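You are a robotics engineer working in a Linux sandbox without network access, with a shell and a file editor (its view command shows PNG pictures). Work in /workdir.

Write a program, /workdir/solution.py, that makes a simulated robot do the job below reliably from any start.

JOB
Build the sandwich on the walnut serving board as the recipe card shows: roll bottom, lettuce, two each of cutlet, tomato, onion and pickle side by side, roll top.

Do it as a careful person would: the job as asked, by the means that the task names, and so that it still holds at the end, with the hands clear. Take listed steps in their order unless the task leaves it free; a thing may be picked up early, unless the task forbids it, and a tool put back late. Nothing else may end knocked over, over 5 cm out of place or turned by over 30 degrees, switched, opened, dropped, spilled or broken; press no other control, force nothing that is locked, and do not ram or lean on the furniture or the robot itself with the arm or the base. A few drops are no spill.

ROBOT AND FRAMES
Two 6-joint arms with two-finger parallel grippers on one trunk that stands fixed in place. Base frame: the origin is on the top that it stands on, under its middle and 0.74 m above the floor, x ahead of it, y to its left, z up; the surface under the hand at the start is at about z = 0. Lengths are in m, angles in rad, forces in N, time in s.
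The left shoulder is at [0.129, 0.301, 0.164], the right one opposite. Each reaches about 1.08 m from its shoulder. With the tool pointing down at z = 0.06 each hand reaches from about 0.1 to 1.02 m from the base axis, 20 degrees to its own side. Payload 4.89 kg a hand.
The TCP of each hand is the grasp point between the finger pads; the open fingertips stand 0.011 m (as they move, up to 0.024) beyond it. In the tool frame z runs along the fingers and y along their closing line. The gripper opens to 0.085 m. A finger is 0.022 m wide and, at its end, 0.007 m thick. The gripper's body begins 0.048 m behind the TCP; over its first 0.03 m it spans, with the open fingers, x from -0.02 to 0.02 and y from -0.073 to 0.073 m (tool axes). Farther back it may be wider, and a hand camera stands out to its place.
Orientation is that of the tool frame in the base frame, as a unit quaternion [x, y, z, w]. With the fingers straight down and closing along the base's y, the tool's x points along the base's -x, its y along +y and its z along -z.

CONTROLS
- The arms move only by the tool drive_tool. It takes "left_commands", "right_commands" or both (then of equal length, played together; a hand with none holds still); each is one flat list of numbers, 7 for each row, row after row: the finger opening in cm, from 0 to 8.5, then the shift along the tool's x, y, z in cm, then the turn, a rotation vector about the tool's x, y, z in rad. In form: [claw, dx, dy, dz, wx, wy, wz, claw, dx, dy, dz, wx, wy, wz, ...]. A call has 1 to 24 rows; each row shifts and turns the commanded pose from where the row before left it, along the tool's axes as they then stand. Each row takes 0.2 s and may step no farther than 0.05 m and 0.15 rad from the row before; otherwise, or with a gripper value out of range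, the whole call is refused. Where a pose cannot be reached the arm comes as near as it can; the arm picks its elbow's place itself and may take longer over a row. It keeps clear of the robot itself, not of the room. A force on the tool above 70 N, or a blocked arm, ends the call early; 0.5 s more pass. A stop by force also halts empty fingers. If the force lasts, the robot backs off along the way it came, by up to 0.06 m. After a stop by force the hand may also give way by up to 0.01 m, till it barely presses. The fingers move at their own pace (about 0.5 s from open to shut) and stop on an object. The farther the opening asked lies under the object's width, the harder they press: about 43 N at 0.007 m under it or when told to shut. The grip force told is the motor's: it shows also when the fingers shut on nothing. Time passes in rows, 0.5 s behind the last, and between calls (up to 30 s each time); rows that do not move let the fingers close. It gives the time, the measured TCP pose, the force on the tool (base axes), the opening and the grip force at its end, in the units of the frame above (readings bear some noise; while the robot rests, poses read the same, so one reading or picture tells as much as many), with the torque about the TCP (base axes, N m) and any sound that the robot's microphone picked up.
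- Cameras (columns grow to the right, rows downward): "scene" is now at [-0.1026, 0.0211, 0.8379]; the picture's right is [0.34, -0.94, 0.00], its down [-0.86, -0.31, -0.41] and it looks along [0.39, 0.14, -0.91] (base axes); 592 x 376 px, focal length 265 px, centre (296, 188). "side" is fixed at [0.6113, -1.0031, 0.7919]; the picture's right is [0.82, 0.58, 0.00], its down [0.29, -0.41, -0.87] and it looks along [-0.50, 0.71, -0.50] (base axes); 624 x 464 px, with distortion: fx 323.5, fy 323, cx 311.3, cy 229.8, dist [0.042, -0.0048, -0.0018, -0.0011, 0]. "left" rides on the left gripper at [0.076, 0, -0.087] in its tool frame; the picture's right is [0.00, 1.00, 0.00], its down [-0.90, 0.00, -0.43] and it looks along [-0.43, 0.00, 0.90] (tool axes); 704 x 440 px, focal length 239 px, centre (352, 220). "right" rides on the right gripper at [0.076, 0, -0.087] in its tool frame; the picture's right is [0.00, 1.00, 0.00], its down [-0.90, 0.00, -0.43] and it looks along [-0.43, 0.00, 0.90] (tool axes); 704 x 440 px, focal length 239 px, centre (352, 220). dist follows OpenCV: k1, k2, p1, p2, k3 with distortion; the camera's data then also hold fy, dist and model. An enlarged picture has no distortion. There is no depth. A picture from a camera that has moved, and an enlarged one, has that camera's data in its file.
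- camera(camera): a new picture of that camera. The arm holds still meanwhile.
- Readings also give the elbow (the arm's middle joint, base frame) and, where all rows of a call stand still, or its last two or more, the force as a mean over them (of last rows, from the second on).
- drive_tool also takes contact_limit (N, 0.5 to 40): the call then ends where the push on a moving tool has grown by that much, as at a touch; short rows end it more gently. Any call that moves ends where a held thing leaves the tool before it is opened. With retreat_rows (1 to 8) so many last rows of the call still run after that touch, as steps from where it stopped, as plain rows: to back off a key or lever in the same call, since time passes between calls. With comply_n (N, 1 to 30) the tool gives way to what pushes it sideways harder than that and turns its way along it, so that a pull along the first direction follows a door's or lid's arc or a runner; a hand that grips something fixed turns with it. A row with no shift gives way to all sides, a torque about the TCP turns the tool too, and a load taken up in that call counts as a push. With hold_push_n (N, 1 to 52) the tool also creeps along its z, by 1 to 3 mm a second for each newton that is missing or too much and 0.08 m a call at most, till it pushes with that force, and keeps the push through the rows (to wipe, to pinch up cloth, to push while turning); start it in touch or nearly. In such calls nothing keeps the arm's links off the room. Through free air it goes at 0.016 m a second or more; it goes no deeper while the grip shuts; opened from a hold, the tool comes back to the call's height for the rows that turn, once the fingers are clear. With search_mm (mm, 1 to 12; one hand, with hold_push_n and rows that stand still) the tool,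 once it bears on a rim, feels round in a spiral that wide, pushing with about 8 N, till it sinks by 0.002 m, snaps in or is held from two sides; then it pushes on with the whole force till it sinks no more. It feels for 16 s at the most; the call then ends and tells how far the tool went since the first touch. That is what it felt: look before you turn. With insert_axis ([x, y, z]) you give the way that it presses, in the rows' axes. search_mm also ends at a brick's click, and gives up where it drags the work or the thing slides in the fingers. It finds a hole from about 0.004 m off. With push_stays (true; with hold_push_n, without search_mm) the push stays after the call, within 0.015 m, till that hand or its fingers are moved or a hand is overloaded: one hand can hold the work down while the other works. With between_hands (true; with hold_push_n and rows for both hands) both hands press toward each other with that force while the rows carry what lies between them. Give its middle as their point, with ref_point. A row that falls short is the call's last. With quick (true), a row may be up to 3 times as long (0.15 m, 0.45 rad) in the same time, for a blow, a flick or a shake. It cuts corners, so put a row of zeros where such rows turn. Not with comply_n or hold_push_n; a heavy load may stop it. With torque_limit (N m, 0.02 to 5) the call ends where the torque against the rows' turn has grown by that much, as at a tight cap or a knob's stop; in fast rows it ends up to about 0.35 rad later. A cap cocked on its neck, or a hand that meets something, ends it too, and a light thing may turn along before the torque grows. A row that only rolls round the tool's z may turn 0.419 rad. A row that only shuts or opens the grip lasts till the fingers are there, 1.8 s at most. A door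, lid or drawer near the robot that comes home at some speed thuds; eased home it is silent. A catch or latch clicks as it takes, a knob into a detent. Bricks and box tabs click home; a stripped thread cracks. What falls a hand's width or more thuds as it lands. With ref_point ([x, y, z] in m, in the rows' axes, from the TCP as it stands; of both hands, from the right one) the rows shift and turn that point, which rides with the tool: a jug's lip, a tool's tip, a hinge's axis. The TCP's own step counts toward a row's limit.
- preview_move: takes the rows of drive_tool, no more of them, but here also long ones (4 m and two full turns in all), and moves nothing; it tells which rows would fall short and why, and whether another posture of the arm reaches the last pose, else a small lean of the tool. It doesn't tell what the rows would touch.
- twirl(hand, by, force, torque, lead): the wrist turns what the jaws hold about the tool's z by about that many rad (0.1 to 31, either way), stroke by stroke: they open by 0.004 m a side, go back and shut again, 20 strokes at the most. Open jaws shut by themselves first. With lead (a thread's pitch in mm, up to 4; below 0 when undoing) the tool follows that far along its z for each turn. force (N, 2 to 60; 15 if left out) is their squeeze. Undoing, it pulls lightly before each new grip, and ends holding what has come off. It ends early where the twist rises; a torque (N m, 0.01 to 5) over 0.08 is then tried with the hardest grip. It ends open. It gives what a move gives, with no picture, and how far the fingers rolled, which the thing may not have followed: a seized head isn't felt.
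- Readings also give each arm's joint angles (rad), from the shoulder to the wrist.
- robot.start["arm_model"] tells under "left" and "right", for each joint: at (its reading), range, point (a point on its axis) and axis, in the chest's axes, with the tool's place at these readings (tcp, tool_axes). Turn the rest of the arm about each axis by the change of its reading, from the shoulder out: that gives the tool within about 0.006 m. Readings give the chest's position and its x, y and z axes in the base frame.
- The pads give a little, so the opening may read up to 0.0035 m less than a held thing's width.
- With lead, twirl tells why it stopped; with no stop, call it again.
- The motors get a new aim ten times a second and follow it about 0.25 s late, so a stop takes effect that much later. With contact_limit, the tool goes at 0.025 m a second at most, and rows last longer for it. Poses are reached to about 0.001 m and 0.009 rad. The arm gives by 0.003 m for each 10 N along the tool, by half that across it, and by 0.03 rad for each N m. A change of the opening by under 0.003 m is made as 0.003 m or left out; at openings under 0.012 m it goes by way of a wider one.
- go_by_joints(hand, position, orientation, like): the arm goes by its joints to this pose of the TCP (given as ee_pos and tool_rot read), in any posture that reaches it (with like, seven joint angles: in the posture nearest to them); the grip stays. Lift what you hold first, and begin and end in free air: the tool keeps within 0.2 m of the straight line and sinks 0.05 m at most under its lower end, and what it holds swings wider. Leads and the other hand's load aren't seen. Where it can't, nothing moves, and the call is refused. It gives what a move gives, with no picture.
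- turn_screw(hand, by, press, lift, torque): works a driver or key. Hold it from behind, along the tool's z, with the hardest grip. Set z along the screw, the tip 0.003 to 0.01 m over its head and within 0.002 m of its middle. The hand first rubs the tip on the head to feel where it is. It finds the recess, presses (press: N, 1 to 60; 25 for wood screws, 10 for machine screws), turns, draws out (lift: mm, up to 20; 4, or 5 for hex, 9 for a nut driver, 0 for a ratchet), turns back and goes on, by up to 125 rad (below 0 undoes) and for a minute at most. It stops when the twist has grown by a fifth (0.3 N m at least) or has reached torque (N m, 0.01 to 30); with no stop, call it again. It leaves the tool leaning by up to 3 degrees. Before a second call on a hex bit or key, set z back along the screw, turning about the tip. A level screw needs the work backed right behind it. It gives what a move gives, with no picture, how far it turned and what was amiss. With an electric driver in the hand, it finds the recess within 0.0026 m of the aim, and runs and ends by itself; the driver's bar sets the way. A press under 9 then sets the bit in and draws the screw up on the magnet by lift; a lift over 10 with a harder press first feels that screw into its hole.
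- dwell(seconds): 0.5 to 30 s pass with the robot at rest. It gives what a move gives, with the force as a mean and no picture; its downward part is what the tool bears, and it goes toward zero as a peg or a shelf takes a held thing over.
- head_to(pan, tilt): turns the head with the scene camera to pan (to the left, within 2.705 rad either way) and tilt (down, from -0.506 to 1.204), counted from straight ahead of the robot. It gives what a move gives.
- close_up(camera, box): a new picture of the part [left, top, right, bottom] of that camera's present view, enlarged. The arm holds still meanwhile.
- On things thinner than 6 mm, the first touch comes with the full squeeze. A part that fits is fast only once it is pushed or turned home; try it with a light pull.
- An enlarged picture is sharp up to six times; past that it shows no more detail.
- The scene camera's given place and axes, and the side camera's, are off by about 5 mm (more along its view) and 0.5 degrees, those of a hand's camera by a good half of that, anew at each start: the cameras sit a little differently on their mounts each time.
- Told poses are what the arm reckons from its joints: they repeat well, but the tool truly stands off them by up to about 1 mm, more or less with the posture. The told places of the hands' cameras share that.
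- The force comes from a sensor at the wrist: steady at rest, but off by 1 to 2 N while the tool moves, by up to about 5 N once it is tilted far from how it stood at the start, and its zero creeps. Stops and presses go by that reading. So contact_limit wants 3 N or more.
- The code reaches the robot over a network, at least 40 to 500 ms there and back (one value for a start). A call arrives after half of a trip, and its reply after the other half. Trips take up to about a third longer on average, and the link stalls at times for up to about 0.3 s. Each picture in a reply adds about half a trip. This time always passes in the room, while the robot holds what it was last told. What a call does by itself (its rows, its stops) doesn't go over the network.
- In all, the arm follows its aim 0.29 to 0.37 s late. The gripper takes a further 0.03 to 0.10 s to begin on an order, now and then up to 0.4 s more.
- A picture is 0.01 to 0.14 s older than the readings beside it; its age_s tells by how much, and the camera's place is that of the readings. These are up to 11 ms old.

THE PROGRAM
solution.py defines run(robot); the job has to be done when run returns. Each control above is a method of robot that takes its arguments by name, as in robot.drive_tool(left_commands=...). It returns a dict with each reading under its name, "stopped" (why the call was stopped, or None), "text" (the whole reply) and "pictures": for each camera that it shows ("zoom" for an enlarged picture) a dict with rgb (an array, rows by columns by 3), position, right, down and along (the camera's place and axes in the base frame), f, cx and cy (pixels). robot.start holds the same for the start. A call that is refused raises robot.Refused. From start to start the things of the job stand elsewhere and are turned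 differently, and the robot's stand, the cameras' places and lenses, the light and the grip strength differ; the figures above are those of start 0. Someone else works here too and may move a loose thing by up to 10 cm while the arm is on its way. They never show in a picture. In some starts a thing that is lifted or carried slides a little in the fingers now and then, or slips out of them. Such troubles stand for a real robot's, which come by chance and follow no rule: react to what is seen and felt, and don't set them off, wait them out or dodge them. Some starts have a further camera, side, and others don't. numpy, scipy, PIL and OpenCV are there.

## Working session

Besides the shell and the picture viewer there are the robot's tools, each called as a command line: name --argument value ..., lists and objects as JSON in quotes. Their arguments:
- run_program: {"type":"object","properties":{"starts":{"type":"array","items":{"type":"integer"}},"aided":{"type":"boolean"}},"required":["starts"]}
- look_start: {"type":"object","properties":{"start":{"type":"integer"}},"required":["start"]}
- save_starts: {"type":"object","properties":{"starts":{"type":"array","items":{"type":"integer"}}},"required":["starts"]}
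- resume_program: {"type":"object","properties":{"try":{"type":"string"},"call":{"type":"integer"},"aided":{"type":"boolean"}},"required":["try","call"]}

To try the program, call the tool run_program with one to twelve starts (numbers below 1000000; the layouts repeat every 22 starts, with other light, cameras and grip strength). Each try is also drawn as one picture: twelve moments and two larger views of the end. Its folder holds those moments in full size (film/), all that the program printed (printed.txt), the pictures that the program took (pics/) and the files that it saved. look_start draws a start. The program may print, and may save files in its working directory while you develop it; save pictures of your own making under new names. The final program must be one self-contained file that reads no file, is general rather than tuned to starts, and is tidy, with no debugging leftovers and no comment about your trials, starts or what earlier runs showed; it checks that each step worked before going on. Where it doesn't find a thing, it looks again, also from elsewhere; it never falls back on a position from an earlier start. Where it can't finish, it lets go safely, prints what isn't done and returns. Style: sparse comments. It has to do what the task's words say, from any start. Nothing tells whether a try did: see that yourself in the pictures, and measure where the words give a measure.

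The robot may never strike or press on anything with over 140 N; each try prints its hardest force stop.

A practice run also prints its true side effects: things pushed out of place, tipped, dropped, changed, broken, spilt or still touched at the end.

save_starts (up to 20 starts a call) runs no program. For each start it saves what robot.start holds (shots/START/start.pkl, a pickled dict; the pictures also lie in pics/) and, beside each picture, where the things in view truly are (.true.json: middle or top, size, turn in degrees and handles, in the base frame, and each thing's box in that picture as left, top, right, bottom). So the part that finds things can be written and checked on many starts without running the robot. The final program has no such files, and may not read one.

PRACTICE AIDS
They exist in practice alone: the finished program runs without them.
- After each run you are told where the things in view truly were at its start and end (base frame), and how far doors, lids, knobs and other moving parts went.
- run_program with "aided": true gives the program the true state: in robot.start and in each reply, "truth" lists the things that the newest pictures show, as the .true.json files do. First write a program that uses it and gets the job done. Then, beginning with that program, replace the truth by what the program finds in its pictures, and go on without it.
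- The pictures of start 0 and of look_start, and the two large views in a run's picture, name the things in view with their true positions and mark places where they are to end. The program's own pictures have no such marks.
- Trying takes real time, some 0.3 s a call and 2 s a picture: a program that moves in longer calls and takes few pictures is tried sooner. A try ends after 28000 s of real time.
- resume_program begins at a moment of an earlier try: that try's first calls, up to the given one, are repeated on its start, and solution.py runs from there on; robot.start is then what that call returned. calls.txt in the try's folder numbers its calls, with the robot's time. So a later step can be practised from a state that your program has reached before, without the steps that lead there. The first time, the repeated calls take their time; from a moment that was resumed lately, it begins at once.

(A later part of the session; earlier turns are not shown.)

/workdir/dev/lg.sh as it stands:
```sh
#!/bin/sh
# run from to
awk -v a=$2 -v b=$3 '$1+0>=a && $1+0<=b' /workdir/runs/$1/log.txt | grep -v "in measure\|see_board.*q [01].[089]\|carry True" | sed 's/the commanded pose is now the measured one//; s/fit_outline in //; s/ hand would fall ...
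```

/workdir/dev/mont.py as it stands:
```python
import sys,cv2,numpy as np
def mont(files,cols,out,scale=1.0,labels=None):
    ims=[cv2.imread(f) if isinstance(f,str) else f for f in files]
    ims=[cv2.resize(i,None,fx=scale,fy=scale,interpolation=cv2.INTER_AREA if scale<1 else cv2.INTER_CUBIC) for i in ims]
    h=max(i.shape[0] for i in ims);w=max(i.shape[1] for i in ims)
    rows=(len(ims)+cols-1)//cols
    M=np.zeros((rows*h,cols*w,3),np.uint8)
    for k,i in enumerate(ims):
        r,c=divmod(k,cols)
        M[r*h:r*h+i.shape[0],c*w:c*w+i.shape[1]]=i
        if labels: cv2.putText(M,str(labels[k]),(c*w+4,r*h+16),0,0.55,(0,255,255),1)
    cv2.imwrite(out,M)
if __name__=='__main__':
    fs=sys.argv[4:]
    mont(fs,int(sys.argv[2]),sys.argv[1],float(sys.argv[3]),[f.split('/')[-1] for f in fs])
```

```bash
cd /workdir; cat src/a_head.py src/b_kinds.py src/d_arm.py src/e_grasp.py
```

```text
"""Builds the cutlet sandwich of the recipe card on the walnut serving board."""
from dataclasses import dataclass, replace
from functools import cached_property, lru_cache
from itertools import chain, product

import cv2
import numpy as np
from scipy import ndimage
from scipy.optimize import least_squares
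from scipy.spatial import ConvexHull
from scipy.spatial.transform import Rotation

UP = np.array([0.0, 0.0, 1.0])
DOWN = np.diag([-1.0, 1.0, -1.0])
FULL_OPENING = 0.085
FINGER_HALF_WIDTH = 0.011
FINGER_THICKNESS = 0.007
PAD_THICKNESS = 0.002
WRIST_OFFSET = 0.134
WRIST_TO_TCP = 0.242


class Trouble(Exception):
    """A step did not work out."""


def turn(vector):
    return Rotation.from_rotvec(vector).as_matrix()


def turn_of(matrix):
    return Rotation.from_matrix(matrix).as_rotvec()


def yawed(angle):
    return turn(UP * angle)


def wrap(angle, period=2 * np.pi):
    return (angle + period / 2) % period - period / 2


def lean_of(normal):
    """The shortest turn that takes the vertical to this direction."""
    axis = np.cross(UP, normal)
    size = np.linalg.norm(axis)
    return axis * (np.arctan2(size, normal[2]) / size if size > 1e-9 else 0.0)


def apart(a, b):
    """Level distance of two points."""
    return np.linalg.norm(np.asarray(a)[:2] - np.asarray(b)[:2])


def box(xs, ys, zs):
    return np.array([[x, y, z] for x in xs for y in ys for z in zs], float)


def fingertip(opening):
    """How far the fingertips stand beyond the TCP."""
    return np.sqrt(0.05715 ** 2 - (0.0376 - (FULL_OPENING - opening) / 2) ** 2) - 0.0325


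def tip_corners(opening):
    ys = [side * (opening / 2 + out) for side in (-1, 1) for out in (0, FINGER_THICKNESS)]
    return box((-FINGER_HALF_WIDTH, FINGER_HALF_WIDTH), ys, [fingertip(opening)])


def hand_parts(opening):
    """Corner points of the gripper's convex parts in the tool frame."""
    def slab(half_x, ys, z):
        return box((-half_x, half_x), ys, [z])

    tip, gap = fingertip(opening), opening / 2
    finger = [slab(0.011, (gap, gap + 0.008), tip), slab(0.011, (gap, gap + 0.016), tip - 0.012),
              slab(0.012, (gap, gap + 0.020), tip - 0.040)]
    links = [slab(0.020, (gap + 0.002, gap + 0.028), tip - 0.044), slab(0.020, (0.006, 0.066), -0.080)]
    palm = [slab(0.032, (-0.040, 0.040), -0.059), slab(0.036, (-0.040, 0.040), -0.085)]
    return [np.vstack(part) * [1, side, 1] for part in (finger, links) for side in (1, -1)] + [np.vstack(palm)]


def hand_bulk(opening):
    """Points on the hand behind its fingers: knuckles, body, camera and wrist."""
    knuckle = opening / 2 + 0.026
    return np.vstack([box((-0.02, 0.02), (-knuckle, knuckle), [fingertip(opening) - 0.042]),
                      box((-0.02, 0.02), (-0.073, -0.035, 0, 0.035, 0.073), (-0.048, -0.078)),
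                      box((0.05, 0.10), (-0.025, 0.025), (-0.078, -0.12)),
                      box((-0.04, 0.04), (-0.04, 0.04), (-0.12, -0.18, -0.24))])


@dataclass(frozen=True, eq=False)
class Pose:
    p: np.ndarray
    R: np.ndarray

    def __matmul__(self, other):
        return Pose(self.p + self.R @ other.p, self.R @ other.R)

    def inverse(self):
        return Pose(-self.R.T @ self.p, self.R.T)

    def apply(self, points):
        return np.asarray(points) @ self.R.T + self.p

    def shifted(self, by):
        return Pose(self.p + by, self.R)

    def at_height(self, z):
        return Pose(np.array([self.p[0], self.p[1], z]), self.R)

    def is_near(self, other, distance, angle):
        return np.linalg.norm(self.p - other.p) < distance and np.linalg.norm(turn_of(self.R.T @ other.R)) < angle

    @property
    def yaw(self):
        return np.arctan2(self.R[1, 0], self.R[0, 0])

    @property
    def tilt(self):
        return np.arccos(min(1.0, abs(self.R[2, 2])))


def level(x, y, z, yaw=0.0):
    return Pose(np.array([x, y, z], float), yawed(yaw))


def leaning(roll, pitch):
    return Pose(np.zeros(3), turn([roll, pitch, 0.0]))


def hand_down(x, y, z, yaw=0.0):
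    return Pose(np.array([x, y, z], float), yawed(yaw) @ DOWN)


@dataclass(frozen=True, eq=False)
class Kind:
    """Size, shape, look and handling of one sort of thing. Its x is its long axis, its origin its middle."""
    name: str
    length: float
    width: float
    height: float
    squareness: float       # exponent of the superellipse that is its outline
    profile: tuple          # (share of the height from the middle, inset) of that outline
    looks: dict             # how much each colour of the palette speaks for it
    squeeze: float = 0.0    # how far under its width the fingers close
    hold: float = 0.0       # the least grip force that counts as a hold
    tips: float = 0.0025    # height of the gripping fingertips over its underside
    play: float = 0.005     # how far from its place it may lie
    sag: float = 0.0        # how far its ends hang down when it is held by its middle

    @property
    def is_round(self):
        return self.length == self.width

    @cached_property
    def on_edge(self):
        """Its shape from above when it stands steeply."""
        return replace(self, width=1.6 * self.height)

    def outline(self, inset=0.0, count=48):
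        angle = np.linspace(0, 2 * np.pi, count, endpoint=False)
        rim = np.column_stack([np.cos(angle), np.sin(angle)])
        rim /= np.linalg.norm(rim, self.squareness, axis=1, keepdims=True)
        return rim * [self.length / 2 - inset, self.width / 2 - inset]

    @cached_property
    def surface(self):
        rings = [(self.outline(inset), share * self.height) for share, inset in self.profile]
        return np.vstack([np.column_stack([ring, np.full(len(ring), z)]) for ring, z in rings])


SLAB = ((-0.5, 0.0), (0.5, 0.0))
BOARD = Kind("serving board", 0.250, 0.130, 0.016, 40, ((-0.45, 0.0), (0.4, 0.0)), {"walnut": 1, "crust": 0.5})
ROLL_BOTTOM = Kind("roll bottom", 0.180, 0.058, 0.020, 2.8, ((-0.5, 0.006), (-0.1, 0.0), (0.45, 0.0)),
                   {"crumb": 1, "white": 0.6, "crust": 0.4}, squeeze=0.011, hold=1.4, play=0.012, sag=0.015)
LETTUCE = Kind("lettuce leaf", 0.145, 0.073, 0.0015, 2.6, ((0.0, 0.0),),
               {"lettuce": 1, "pickle": 0.3}, squeeze=0.014, tips=-0.011, play=0.014, sag=0.015)
CUTLET = Kind("cutlet", 0.085, 0.055, 0.016, 2.5, ((-0.5, 0.005), (-0.2, 0.0), (0.2, 0.0), (0.5, 0.005)),
              {"cutlet": 1, "crust": 0.3}, squeeze=0.0025, hold=1.0, play=0.006)
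TOMATO = Kind("tomato slice", 0.052, 0.052, 0.009, 2, SLAB, {"tomato": 1}, squeeze=0.0045, hold=0.75)
ONION = Kind("onion slice", 0.048, 0.048, 0.009, 2, SLAB, {"onion": 1}, squeeze=0.0023, hold=0.75)
PICKLE = Kind("pickle chip", 0.036, 0.036, 0.009, 2, SLAB, {"pickle": 1}, squeeze=0.003, hold=0.7)
ROLL_TOP = Kind("roll top", 0.180, 0.058, 0.026, 2.8, ((-0.5, 0.0), (-0.1, 0.001), (0.25, 0.007), (0.5, 0.020)),
                {"crust": 1, "crumb": 0.5, "cutlet": 0.5}, squeeze=0.012, hold=1.4, play=0.007, sag=0.010)
FOODS = (ROLL_BOTTOM, ROLL_TOP, LETTUCE, CUTLET, TOMATO, ONION, PICKLE)
BENT_EDGE = 0.0065      # how much narrower a leaf is once it has been gripped

SINGLE, PAIR = (0.0,), (-0.0445, 0.0445)
RECIPE = ((ROLL_BOTTOM, SINGLE), (LETTUCE, SINGLE), (CUTLET, PAIR), (TOMATO, PAIR), (ONION, PAIR), (PICKLE, PAIR),
          (ROLL_TOP, SINGLE))
FLOORS = {kind: BOARD.height + sum(below.height for below, _ in RECIPE[:i]) for i, (kind, _) in enumerate(RECIPE)}

class Arm:
    """One arm with its gripper and its camera."""

    def __init__(self, robot, side):
        self.robot, self.side = robot, side
        self.sign = 1 if side == "left" else -1
        self.base = np.array(robot.start["arm_model"][side]["point"][0][:2])
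        self.opening = FULL_OPENING
        self.read(robot.start)
        self.seat = self.pose.inverse() @ told_place(robot.start["pictures"][side])
        self.mount_errors = []
        self.gain = np.ones(3, np.float32)
        self.load = self.taken_at = None
        self.trail = [self.pose]

    def read(self, reply):
        side = self.side
        self.pose = Pose(np.array(reply[side + "_ee_pos"]), Rotation.from_quat(reply[side + "_tool_rot"]).as_matrix())
        self.width = reply[side + "_gripper_width"]
        self.grip_force = reply[side + "_grasp_force"]

    def look(self, focus=None):
        """A picture, enlarged round the piece in focus if that is small."""
        picture = self.robot.camera(camera=self.side)["pictures"][self.side]
        gain = table_gain(picture["rgb"])
        self.gain = self.gain if gain is None else gain
        if self.opening == FULL_OPENING and len(self.mount_errors) < 9:
            self.mount_errors.append(mount_error(View(picture, self.seat, np.zeros(3), self.width, self.gain)))
        setting = (self.seat, np.median(self.mount_errors, axis=0), self.width, self.gain)
        view = View(picture, *setting)
        if focus is None:
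            return view
        size = np.array(view.grey.shape[::-1])
        half = size / size[1] * (focus.kind.length / 2 + 0.045) * view.scale(focus.pose.p)
        if half[1] > 0.35 * size[1]:
            return view
        middle = np.clip(view.project(focus.pose.p), half, size - half)
        reply = self.robot.close_up(camera=self.side, box=[float(edge) for edge in (*(middle - half), *(middle + half))])
        return View(reply["pictures"]["zoom"], *setting)

    def wrist_place(self, pose):
        return (pose.p - WRIST_TO_TCP * pose.R[:, 2])[:2] - self.base

    def attitude(self, pose):
        """The hand's yaw, unwound to lie within half a turn of the arm's heading, and its lean in that frame."""
        dx, dy = self.wrist_place(pose)
        heading = np.arctan2(dy, dx) + self.sign * np.arcsin(min(1.0, WRIST_OFFSET / np.hypot(dx, dy)))
        lean = lean_of(-pose.R[:, 2])
        yaw = heading + wrap(Pose(pose.p, turn(-lean) @ pose.R @ DOWN).yaw - heading)
        return yaw, yawed(-yaw) @ lean, yaw - heading

    def strain(self, pose):
        """How awkward the pose is for the arm; infinite where it is surely out of reach."""
        radius, twist = np.linalg.norm(self.wrist_place(pose)), abs(self.attitude(pose)[2])
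        if not 0.23 < radius < 0.93 or twist > 2.85:
            return np.inf
        return 0.1 * twist + 15 * max(0.0, 0.28 - radius) + 8 * max(0.0, radius - 0.86)

    def sweep(self, start, end, floor):
        """Poses from start to end that take the wrist round the front of the arm's base, no lower than floor(xy)."""
        (yaw0, lean0, _), (yaw1, lean1, _) = self.attitude(start), self.attitude(end)
        keep_out = 0.31 if apart(start.p, end.p) > 0.12 or abs(yaw1 - yaw0) > 0.3 else 0.0
        x, y = np.linspace(*(xy * max(1.0, keep_out / np.linalg.norm(xy)) for xy in map(self.wrist_place, (start, end))), 60).T
        x = np.where(np.abs(y) < keep_out, np.maximum(x, np.sqrt(np.abs(keep_out ** 2 - y ** 2))), x)
        marks = np.concatenate([[0], np.cumsum(np.hypot(np.diff(x), np.diff(y)))])
        poses = [start.at_height(max(start.p[2], floor(start.p[:2])))]
        for s in np.linspace(0, 1, 1 + int(np.clip(max(marks[-1] / 0.06, abs(yaw1 - yaw0) / 0.5), 1, 6))):
            R = yawed((1 - s) * yaw0 + s * yaw1) @ turn((1 - s) * lean0 + s * lean1) @ DOWN
            xy = self.base + [np.interp(s * marks[-1], marks, values) for values in (x, y)] + WRIST_TO_TCP * R[:2, 2]
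            poses.append(Pose(np.array([*xy, max((1 - s) * start.p[2] + s * end.p[2], floor(xy))]), R))
        poses += [end.at_height(max(end.p[2], floor(end.p[:2]))), end]
        return [b for a, b in zip([start] + poses, poses) if b is end or not a.is_near(b, 1e-4, 1e-3)]

    def commands(self, poses):
        rows, last = [], self.pose
        for pose in poses:
            step = last.inverse() @ pose
            rows += [self.opening * 100, *(step.p * 100), *turn_of(step.R)]
            last = pose
        return {self.side + "_commands": [float(value) for value in rows]}

    def reaches(self, poses):
        try:
            reply = self.robot.preview_move(**self.commands(poses))
        except self.robot.Refused:
            return False
        return "fall short" not in reply["text"]

    def rows(self, poses, speed):
        """The way through the poses in even steps, eased in and out."""
        poses = [self.pose] + list(poses)
        steps = [a.inverse() @ b for a, b in zip(poses, poses[1:])]
        costs = [max(np.linalg.norm(s.p) / (0.2 * speed), np.linalg.norm(turn_of(s.R)) / 0.13, 1e-6) for s in steps]
        marks = np.concatenate([[0], np.cumsum(costs)])
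        pace = np.ones(int(np.ceil(marks[-1])) + 1)
        pace[[0, -1]] = 0.5
        rows = []
        for mark in np.cumsum(pace) / pace.sum() * marks[-1]:
            i = min(np.searchsorted(marks, mark), len(steps)) - 1
            s = (mark - marks[i]) / costs[i]
            rows.append(poses[i] @ Pose(steps[i].p * s, turn(turn_of(steps[i].R) * s)))
        return rows

    def follow(self, poses, speed=0.2, **options):
        """Drives through the poses. Returns why it stopped early, or None."""
        rows, lags = self.rows(poses, speed) + [poses[-1]], 0
        while rows:
            size = int(np.ceil(len(rows) / np.ceil(len(rows) / 24)))
            reply = self.robot.drive_tool(**self.commands(rows[:size]), **options)
            self.read(reply)
            if reply["stopped"]:
                return reply["stopped"]
            if self.pose.is_near(rows[size - 1], 0.004, 0.02):
                rows = rows[size:]
                continue
            lags += 1
            if lags > 2:
                return "the arm fell short"
            passed = int(np.argmin([np.linalg.norm(row.p - self.pose.p) + 0.1 * np.linalg.norm(row.R - self.pose.R)
                                    for row in rows[:size]]))
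            rows = self.rows(rows[passed:], speed)
        self.trail += poses
        return None

    def feel_down(self, goal, speed=0.008):
        """Creeps to the goal. Returns how far from it something was touched, or None."""
        if self.follow([goal], speed, contact_limit=3.0):
            return np.linalg.norm(self.pose.p - goal.p)
        return None

    def straddle(self, goal, back, tight):
        """Lowers the open fingers round a piece, less open if they meet something. Returns whether they got down."""
        for opening in (self.opening, tight):
            if opening < self.opening:
                self.set_opening(opening)
            short = self.feel_down(goal)
            if short is not None:
                self.follow([self.pose.shifted(back * (0.004 if short > 0.0015 else 0.0015))], 0.02)
            if short is None or short <= 0.0015:
                return True
        return False

    def set_opening(self, opening):
        self.opening = min(opening, FULL_OPENING)
        self.read(self.robot.drive_tool(**self.commands([self.pose])))

    def slide_shut(self, opening):
        """Closes the fingers with their tips sliding over what they stand on."""
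        openings, rows = np.linspace(self.opening, opening, 13), []
        for wide, narrow in zip(openings, openings[1:]):
            for rise in (fingertip(narrow) - fingertip(wide), 0.0):
                rows += [float(narrow * 100), 0.0, 0.0, float(-rise * 100), 0.0, 0.0, 0.0]
        self.opening = opening
        self.read(self.robot.drive_tool(**{self.side + "_commands": rows}, hold_push_n=4.0))

    def drag(self, shift):
        """Slides what the fingertips rest on, with a light push on it."""
        goal = self.pose.p + shift
        for _ in range(3):
            rest = (goal - self.pose.p) * [1, 1, 0]
            if np.linalg.norm(rest) > 0.008:
                steps = [self.pose.shifted(rest * share) for share in np.linspace(0, 1, 17)[1:]]
                self.read(self.robot.drive_tool(**self.commands(steps), hold_push_n=4.0))

    def shove(self, shift, rise):
        """Pushes what stands before the fingers, unless that is hard to move."""
        start = self.pose.shifted(UP * rise)
        self.follow([start], 0.02)
        self.follow([start.shifted(shift)], 0.012, contact_limit=4.0)
        self.follow([self.pose.shifted(-0.08 * shift)], 0.05)

    def holds_with(self, force):
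        """Whether the grip has this force; where one reading leaves a doubt, by the mean of four."""
        readings = [self.grip_force]
        while len(readings) < 4 and abs(np.mean(readings) - force) < 0.7 / len(readings):
            self.read(self.robot.dwell(seconds=0.5))
            readings.append(self.grip_force)
        return np.mean(readings) >= force

    def grip(self, kind, narrower=0.0):
        """Closes on a piece, and anew a little farther each time, till it is held lightly."""
        wide = self.opening
        for more in (0.0, 0.1, 0.2, 0.35, 0.55, 0.8, 1.2):
            if more:
                self.set_opening(wide)
            self.set_opening(kind.width - narrower - kind.squeeze * (1 + more))
            if not kind.hold or self.holds_with(kind.hold):
                return
        raise Trouble(f"the fingers didn't get hold of the {kind.name}")


DRAG, SHOVE = 0.035, 0.052
LEAST_SPARE = 0.006
PITCHES = np.radians([0, 8, -8, 16, -16, 24, -24, 32, -32, 40, -40])
COLOUR_HEIGHTS = {"white": 0.006, "other": 0.013, "walnut": 0.016, "crumb": 0.020, "crust": 0.026, "cutlet": 0.029,
                  "lettuce": 0.020, "tomato": 0.015, "onion": 0.015, "pickle": 0.015}


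@dataclass(frozen=True, eq=False)
class Grasp:
    pose: Pose
    opening: float
    cost: float
    pull: tuple = (0.0, 0.0, 0.0)


@lru_cache
def fingers(opening):
    """Points on the edges of the two fingers, in the tool frame."""
    tips, middles, roots = np.array(hand_parts(opening)[:2]).reshape(2, 3, 4, 3).swapaxes(0, 1)
    points = np.reshape([tips, middles, (2 * middles + roots) / 3, roots], (-1, 3))
    return np.vstack([points, points * [0, 1, 1]])


def intrusion(points, pieces):
    return max((piece.depth(points).max() for piece in pieces), default=0.0)


def clutter(frame, xs, ys, views):
    """The share of this patch of the frame's floor that higher things seem to take up."""
    points = frame.apply(box(np.linspace(*xs, 8), np.linspace(*ys, 8), [0.004]))
    higher = [name for name, height in COLOUR_HEIGHTS.items() if height > points[:, 2].mean() - 0.0015]
    return min(sum(sample(view.colours[name], view.project(points), 0.0).mean() for name in higher) for view in views)


def crowding(frame, kind, opening, views):
    """How little room the open fingers have beside a piece's underside."""
    out = np.array([kind.width / 2 + 0.004, opening / 2 + FINGER_THICKNESS + 0.006])
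    return 4 * max(clutter(frame, (-0.014, 0.014), side * out, views) for side in (-1, 1))


def grasps(piece, views):
    """Ways to take the piece across its width, with the hand pitched or not."""
    kind = piece.kind
    closed = kind.width - kind.squeeze
    for spin in np.linspace(0, 2 * np.pi, 24 if kind.is_round else 2, endpoint=False):
        frame = piece.pose @ level(0, 0, -kind.height / 2, spin)
        openings = [min(kind.width + spare, FULL_OPENING) for spare in (0.016, 0.009)]
        cost, opening = min((crowding(frame, kind, opening, views) + extra, opening)
                            for opening, extra in zip(openings, (0.0, 0.5)))
        for pitch in PITCHES:
            slope, depth = max(np.tan(abs(pitch)), 1e-6), 0.35 * kind.height
            pad_middle = (min(depth / slope, 2 * FINGER_HALF_WIDTH / np.cos(pitch) - depth * slope) - depth * slope) / 2
            tip = [-np.sign(pitch) * (FINGER_HALF_WIDTH * np.cos(pitch) - pad_middle), 0,
                   kind.tips + FINGER_HALF_WIDTH * abs(np.sin(pitch))]
            pose = frame @ Pose(np.array(tip), turn([0, pitch, 0]) @ DOWN) @ level(0, 0, -fingertip(closed))
            lowest = pose.apply(np.vstack([tip_corners(opening), tip_corners(closed)]))[:, 2].min()
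            lift = max(0.0, 0.001 - lowest) / frame.R[2, 2]
            yield Grasp(pose.shifted(frame.R[:, 2] * lift), opening, cost + 150 * lift + 3 * abs(pitch))


def ways_out(piece, views):
    """Frames on the piece's floor whose x points where it might be slid, with the clutter behind and how ill they suit."""
    normal = piece.pose.R[:, 2]
    for swing in np.linspace(0, 2 * np.pi, 36, endpoint=False):
        frame = level(*piece.pose.p[:2], max(0.0, piece.points[:, 2].min()), np.arctan2(normal[1], normal[0]) + swing)
        half_x, half_y, _ = np.abs(frame.inverse().apply(piece.points)).max(axis=0)
        behind = clutter(frame, (-half_x - 0.025, -half_x - 0.004), (-half_y, half_y), views)
        ahead = sum(clutter(frame, half_x + np.array(xs), (-half_y, half_y), views) for xs in ((0.004, 0.025), (0.025, 0.05)))
        yield frame, behind, 5 * ahead + min(6 * piece.pose.tilt, 1.5) * (1 - np.cos(swing))


def pokes(tip, spins, cost, pull, opening=0.014):
    """Ways to bring the nearly shut fingers' tips to a place."""
    for spin, pitch in product(spins, PITCHES[:9]):
        pose = tip @ level(0, 0, FINGER_HALF_WIDTH * abs(np.sin(pitch)), spin) @ leaning(0, pitch)
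        yield Grasp(pose @ hand_down(0, 0, fingertip(opening)), opening, cost + 3 * abs(pitch), pull * tip.R[:, 0])


def drags(piece, views):
    """Ways to set the fingertips on top of the piece and drag it to free ground."""
    top = piece.pose.p + piece.pose.R[:, 2] * piece.kind.height / 2
    for frame, behind, cost in ways_out(piece, views):
        yield from pokes(Pose(top, frame.R), np.arange(4) * np.pi / 2, cost - behind, DRAG)


def shoves(piece, views):
    """Ways to push the piece by its edge: a leaning one off what it leans on, a flat one from where there is room."""
    for frame, behind, cost in ways_out(piece, views):
        cost += -behind if piece.leans else 8 * behind
        x, y, z = frame.inverse().apply(piece.points).T
        rear = x[np.abs(y) < 0.018].min()
        low = z[(np.abs(y) < 0.018) & (x < rear + 0.004)].min()
        tip = frame @ level(rear - FINGER_HALF_WIDTH - 0.006, 0, max(low, 0.003))
        yield from pokes(tip, (0, np.pi), cost, SHOVE)
        for aside in (-0.006, 0.0, 0.006):
            yield from pokes(tip @ level(0, aside, 0), (0, np.pi), cost + 0.3 + 50 * abs(aside), SHOVE, 0.004)
```

```bash
cd /workdir; cat runs/047_start19/printed.txt; cat dev/f.sh; dev/f.sh 047_start19 150 300; cat dev/drop.py dev/drop_cut.py; cat dev/lib.py; ls runs/047_start19 runs/047_start19/pics
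```

```text
175 Trying again: TEST drop of the cutlet.
271 Trying again: the cutlet slipped from the fingers.
363 The sandwich is built.
#!/bin/sh
/workdir/dev/lg.sh $1 $2 $3 140 | grep -v "set_opening\|let_go\|push:\|find call\|spot_near\|  pick \[\|free call\|check_layer call\|holds_with\|preview\|touch None\|check_layer \[\|look_past" | sed 's/(left hand).*//; s/(right hand).*//; s/measure in inspect//'
 156.1    approach left open 0.071 cost 1.68 tool tilt 32 twist -1.17 at [0.2115 0.3493 0.0386]
 164.6   STOP call 88 F [-0.5, 0.0, -0.1] stopped in row 1 
 172.3 place call 93 
 175.1 DROP cutlet row 7 of 8 at [0.254 0.247 0.081] call 95
 175.1 PRINT Trying again: TEST drop of the cutlet.
 183.8    check_layer empty [-0.0445, 0.0445] misses []
 191.6     [28, 30] cutlet [238. 327.  22.] yaw 90 tilt 24.0 q 1.00 | err [ 0.6  0.1 -0.3] dyaw -3.9 true tilt 25
 191.6 pick call 109   
 228.5    approach right open 0.064 cost 0.92 tool tilt 16 twist 0.38 at [0.236  0.3315 0.0375]
 237.4   STOP call 157 F [1.1, 0.6, -0.2] stopped in row 1 
 250.2 place call 166 
 263.5 MOVED roll bottom [  2.  -5. -26.]
 263.5    check_load [32] cutlet [254. 240.  65.] yaw 105 tilt 10.6 q 1.00 | err [-0.2  1.1 -0.3] dyaw -0.1 true tilt 12
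 270.6 PRINT Trying again: the cutlet slipped from the fingers.
 289.9    check_layer empty [-0.0445] misses [3.3]

# deliberate drops to exercise the recovery
import random
_rng = None
_DROP = dict(p=0.5, near=0.5)
_carry0 = Cook.bring
def _bring(s, arm, offset):
    global _rng
    if _rng is None: _rng = random.Random(repr(_R.start['left_ee_pos']) + repr(_R.start['pictures']['left']['f']) + repr(_R.start['pictures']['left']['position']))
    k = arm.load.kind
    if k in (CUTLET, TOMATO, ONION, PICKLE) and s.setbacks < 1 and len(s.filled) + _rng.random() > 0.6 and _rng.random() < _DROP['p']:
        way, spin = s.way_to_slot(arm, offset)
        rows = arm.rows(way, 0.12)
        n = min(len(rows), _rng.randint(3, 22))
        if _rng.random() < _DROP['near']:
            d = s.from_stack(np.array([r.p for r in rows]))[0]; lim = _rng.uniform(0.0, _DROP.get('lim', 0.06))
            n = min(len(rows), int(np.argmax(d <= lim)) + 3)
        while n > 24:
            arm.read(arm.robot.drive_tool(**arm.commands(rows[:12]))); rows = rows[12:]; n -= 12
        cmd = arm.commands(rows[:n])[arm.side + '_commands']
        for i in range(max(0, n - 3), n): cmd[7 * i] = (k.width + 0.006) * 100
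        arm.read(arm.robot.drive_tool(**{arm.side + '_commands': cmd}))
        _log('DROP', k.name, 'row', n, 'of', len(rows), 'at', arm.pose.p.round(3), 'call', _R.calls)
        arm.load = None
        raise Trouble('TEST drop of the ' + k.name)
    return _carry0(s, arm, offset)
Cook.bring = _bring
_DROP.update(p=0.8, near=1.0, lim=0.035)
RECIPE = RECIPE[:3]
import sys,glob,os,pickle,json,time
sys.path.insert(0,'/workdir/dev')
from mont import mont
PARTS=sorted(glob.glob('/workdir/src/[a-z]_*.py'))
for _p in PARTS: exec(compile(open(_p).read(),_p,'exec'),globals())
KN={'roll bottom':ROLL_BOTTOM,'roll top':ROLL_TOP,'lettuce leaf':LETTUCE,'fried cutlet':CUTLET,'tomato slice':TOMATO,'red onion slice':ONION,'pickle chip':PICKLE,'walnut serving board':BOARD}
KK={k.name:k for k in KN.values()}; TN={k.name:n for n,k in KN.items()}
def tpose(t):
    if 'yaw' not in t:
        c=np.array(t.get('own_corners') or t['corners'])[:,:2]; c=c-c.mean(0); d=np.linalg.svd(c)[2][0]; return level(*t['centre'],np.arctan2(d[1],d[0]))
    return level(*t['centre'],np.radians(t['yaw']+(90 if t['name']=='fried cutlet' else 0)))
class _U(pickle.Unpickler):
    def find_class(s,m,n): return globals()[n] if n in ('Piece','Pose','Kind') else super().find_class(m,n)
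class Run:
    def __init__(s,run):
        s.run=run=glob.glob(run)[0]; L=_U(open(run+'/log.pkl','rb')).load(); s.V={v['n']:v for v in L['views']}; s.events=L['events']
        s.files=[f for f in sorted(glob.glob(run+'/pics/*.png'),key=lambda f:int(os.path.basename(f).split('_')[0])) if not os.path.basename(f).startswith('000')]
    def pic(s,n):
        f=s.files[n-1]; c=json.load(open(f[:-4]+'.json')); p={k:(np.array(v) if isinstance(v,list) else v) for k,v in c.items()}
        p['rgb']=cv2.imread(f)[:,:,::-1].copy(); return p
    def view(s,n,dm=0):
        v=s.V[n]; w=View(s.pic(n),Pose(*v['seat']),v['mount']+dm,v['opening'],v['gain']); w.truth=v['truth']; w.n=n; return w
def unpk(p): return None if p is None else Piece(KK[p[0]],Pose(p[1],p[2]),p[3])
def truth_of(piece,truth):
    ts=[t for t in truth if t['name']==TN[piece.kind.name]]
    return min(ts,key=lambda t:np.linalg.norm(np.array(t['centre'])-piece.pose.p)) if ts else None
def bgr(view): return np.clip(view.rgb[:,:,::-1]*1.15,0,255).astype(np.uint8).copy()
def draw(im,view,piece,col=(0,255,255)):
    uv=view.project(piece.points); cv2.polylines(im,[(uv[ConvexHull(uv).vertices]*16).astype(np.int32)],True,col,1,cv2.LINE_AA,4)
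def show(run,ns,cols=2,scale=1.0,out='/workdir/dev/m1.png',plain=False):
    R=Run(run) if isinstance(run,str) else run; ims=[]
    for n in ns:
        v=R.view(n); im=bgr(v)
        if not plain:
            for e in R.events:
                if n in e['views'] and e['r']: draw(im,v,unpk(e['r']),(0,255,255) if e['r'][3]>.5 else (0,0,255))
        ims.append(im)
    mont(ims,cols,out,scale,list(ns))
if __name__=='__main__': show('/workdir/runs/'+sys.argv[1],[int(a) for a in sys.argv[2:]],2 if len(sys.argv)<9 else 3,1.0 if len(sys.argv)<9 else .75)
runs/047_start19:
calls.txt
film
film.png
log.pkl
log.txt
pics
printed.txt
solution.py

runs/047_start19/pics:
000_left.json
000_left.png
000_right.json
000_right.png
000_scene.json
000_scene.png
000_side.json
000_side.png
010_right.json
010_right.png
016_left.json
016_left.png
021_left.json
021_left.png
024_left.json
024_left.png
028_left.json
028_left.png
030_left.json
030_left.png
034_left.json
034_left.png
043_left.json
043_left.png
048_left.json
048_left.png
057_left.json
057_left.png
059_left.json
059_left.png
063_left.json
063_left.png
064_zoom.json
064_zoom.png
066_left.json
066_left.png
067_zoom.json
067_zoom.png
071_left.json
071_left.png
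080_left.json
080_left.png
088_left.json
088_left.png
091_left.json
091_left.png
094_left.json
094_left.png
095_zoom.json
095_zoom.png
097_left.json
097_left.png
098_zoom.json
098_zoom.png
105_left.json
105_left.png
122_left.json
122_left.png
125_left.json
125_left.png
128_left.json
128_left.png
129_zoom.json
129_zoom.png
132_left.json
132_left.png
133_zoom.json
133_zoom.png
181_right.json
181_right.png
202_right.json
202_right.png
204_right.json
204_right.png
217_left.json
217_left.png
219_left.json
219_left.png
222_left.json
222_left.png
223_zoom.json
223_zoom.png
225_left.json
225_left.png
227_zoom.json
227_zoom.png
230_left.json
230_left.png
231_zoom.json
231_zoom.png
233_left.json
233_left.png
234_zoom.json
234_zoom.png
237_left.json
237_left.png
239_zoom.json
239_zoom.png
241_left.json
241_left.png
242_zoom.json
242_zoom.png
245_left.json
245_left.png
255_left.json
255_left.png
263_left.json
263_left.png
265_left.json
265_left.png
```

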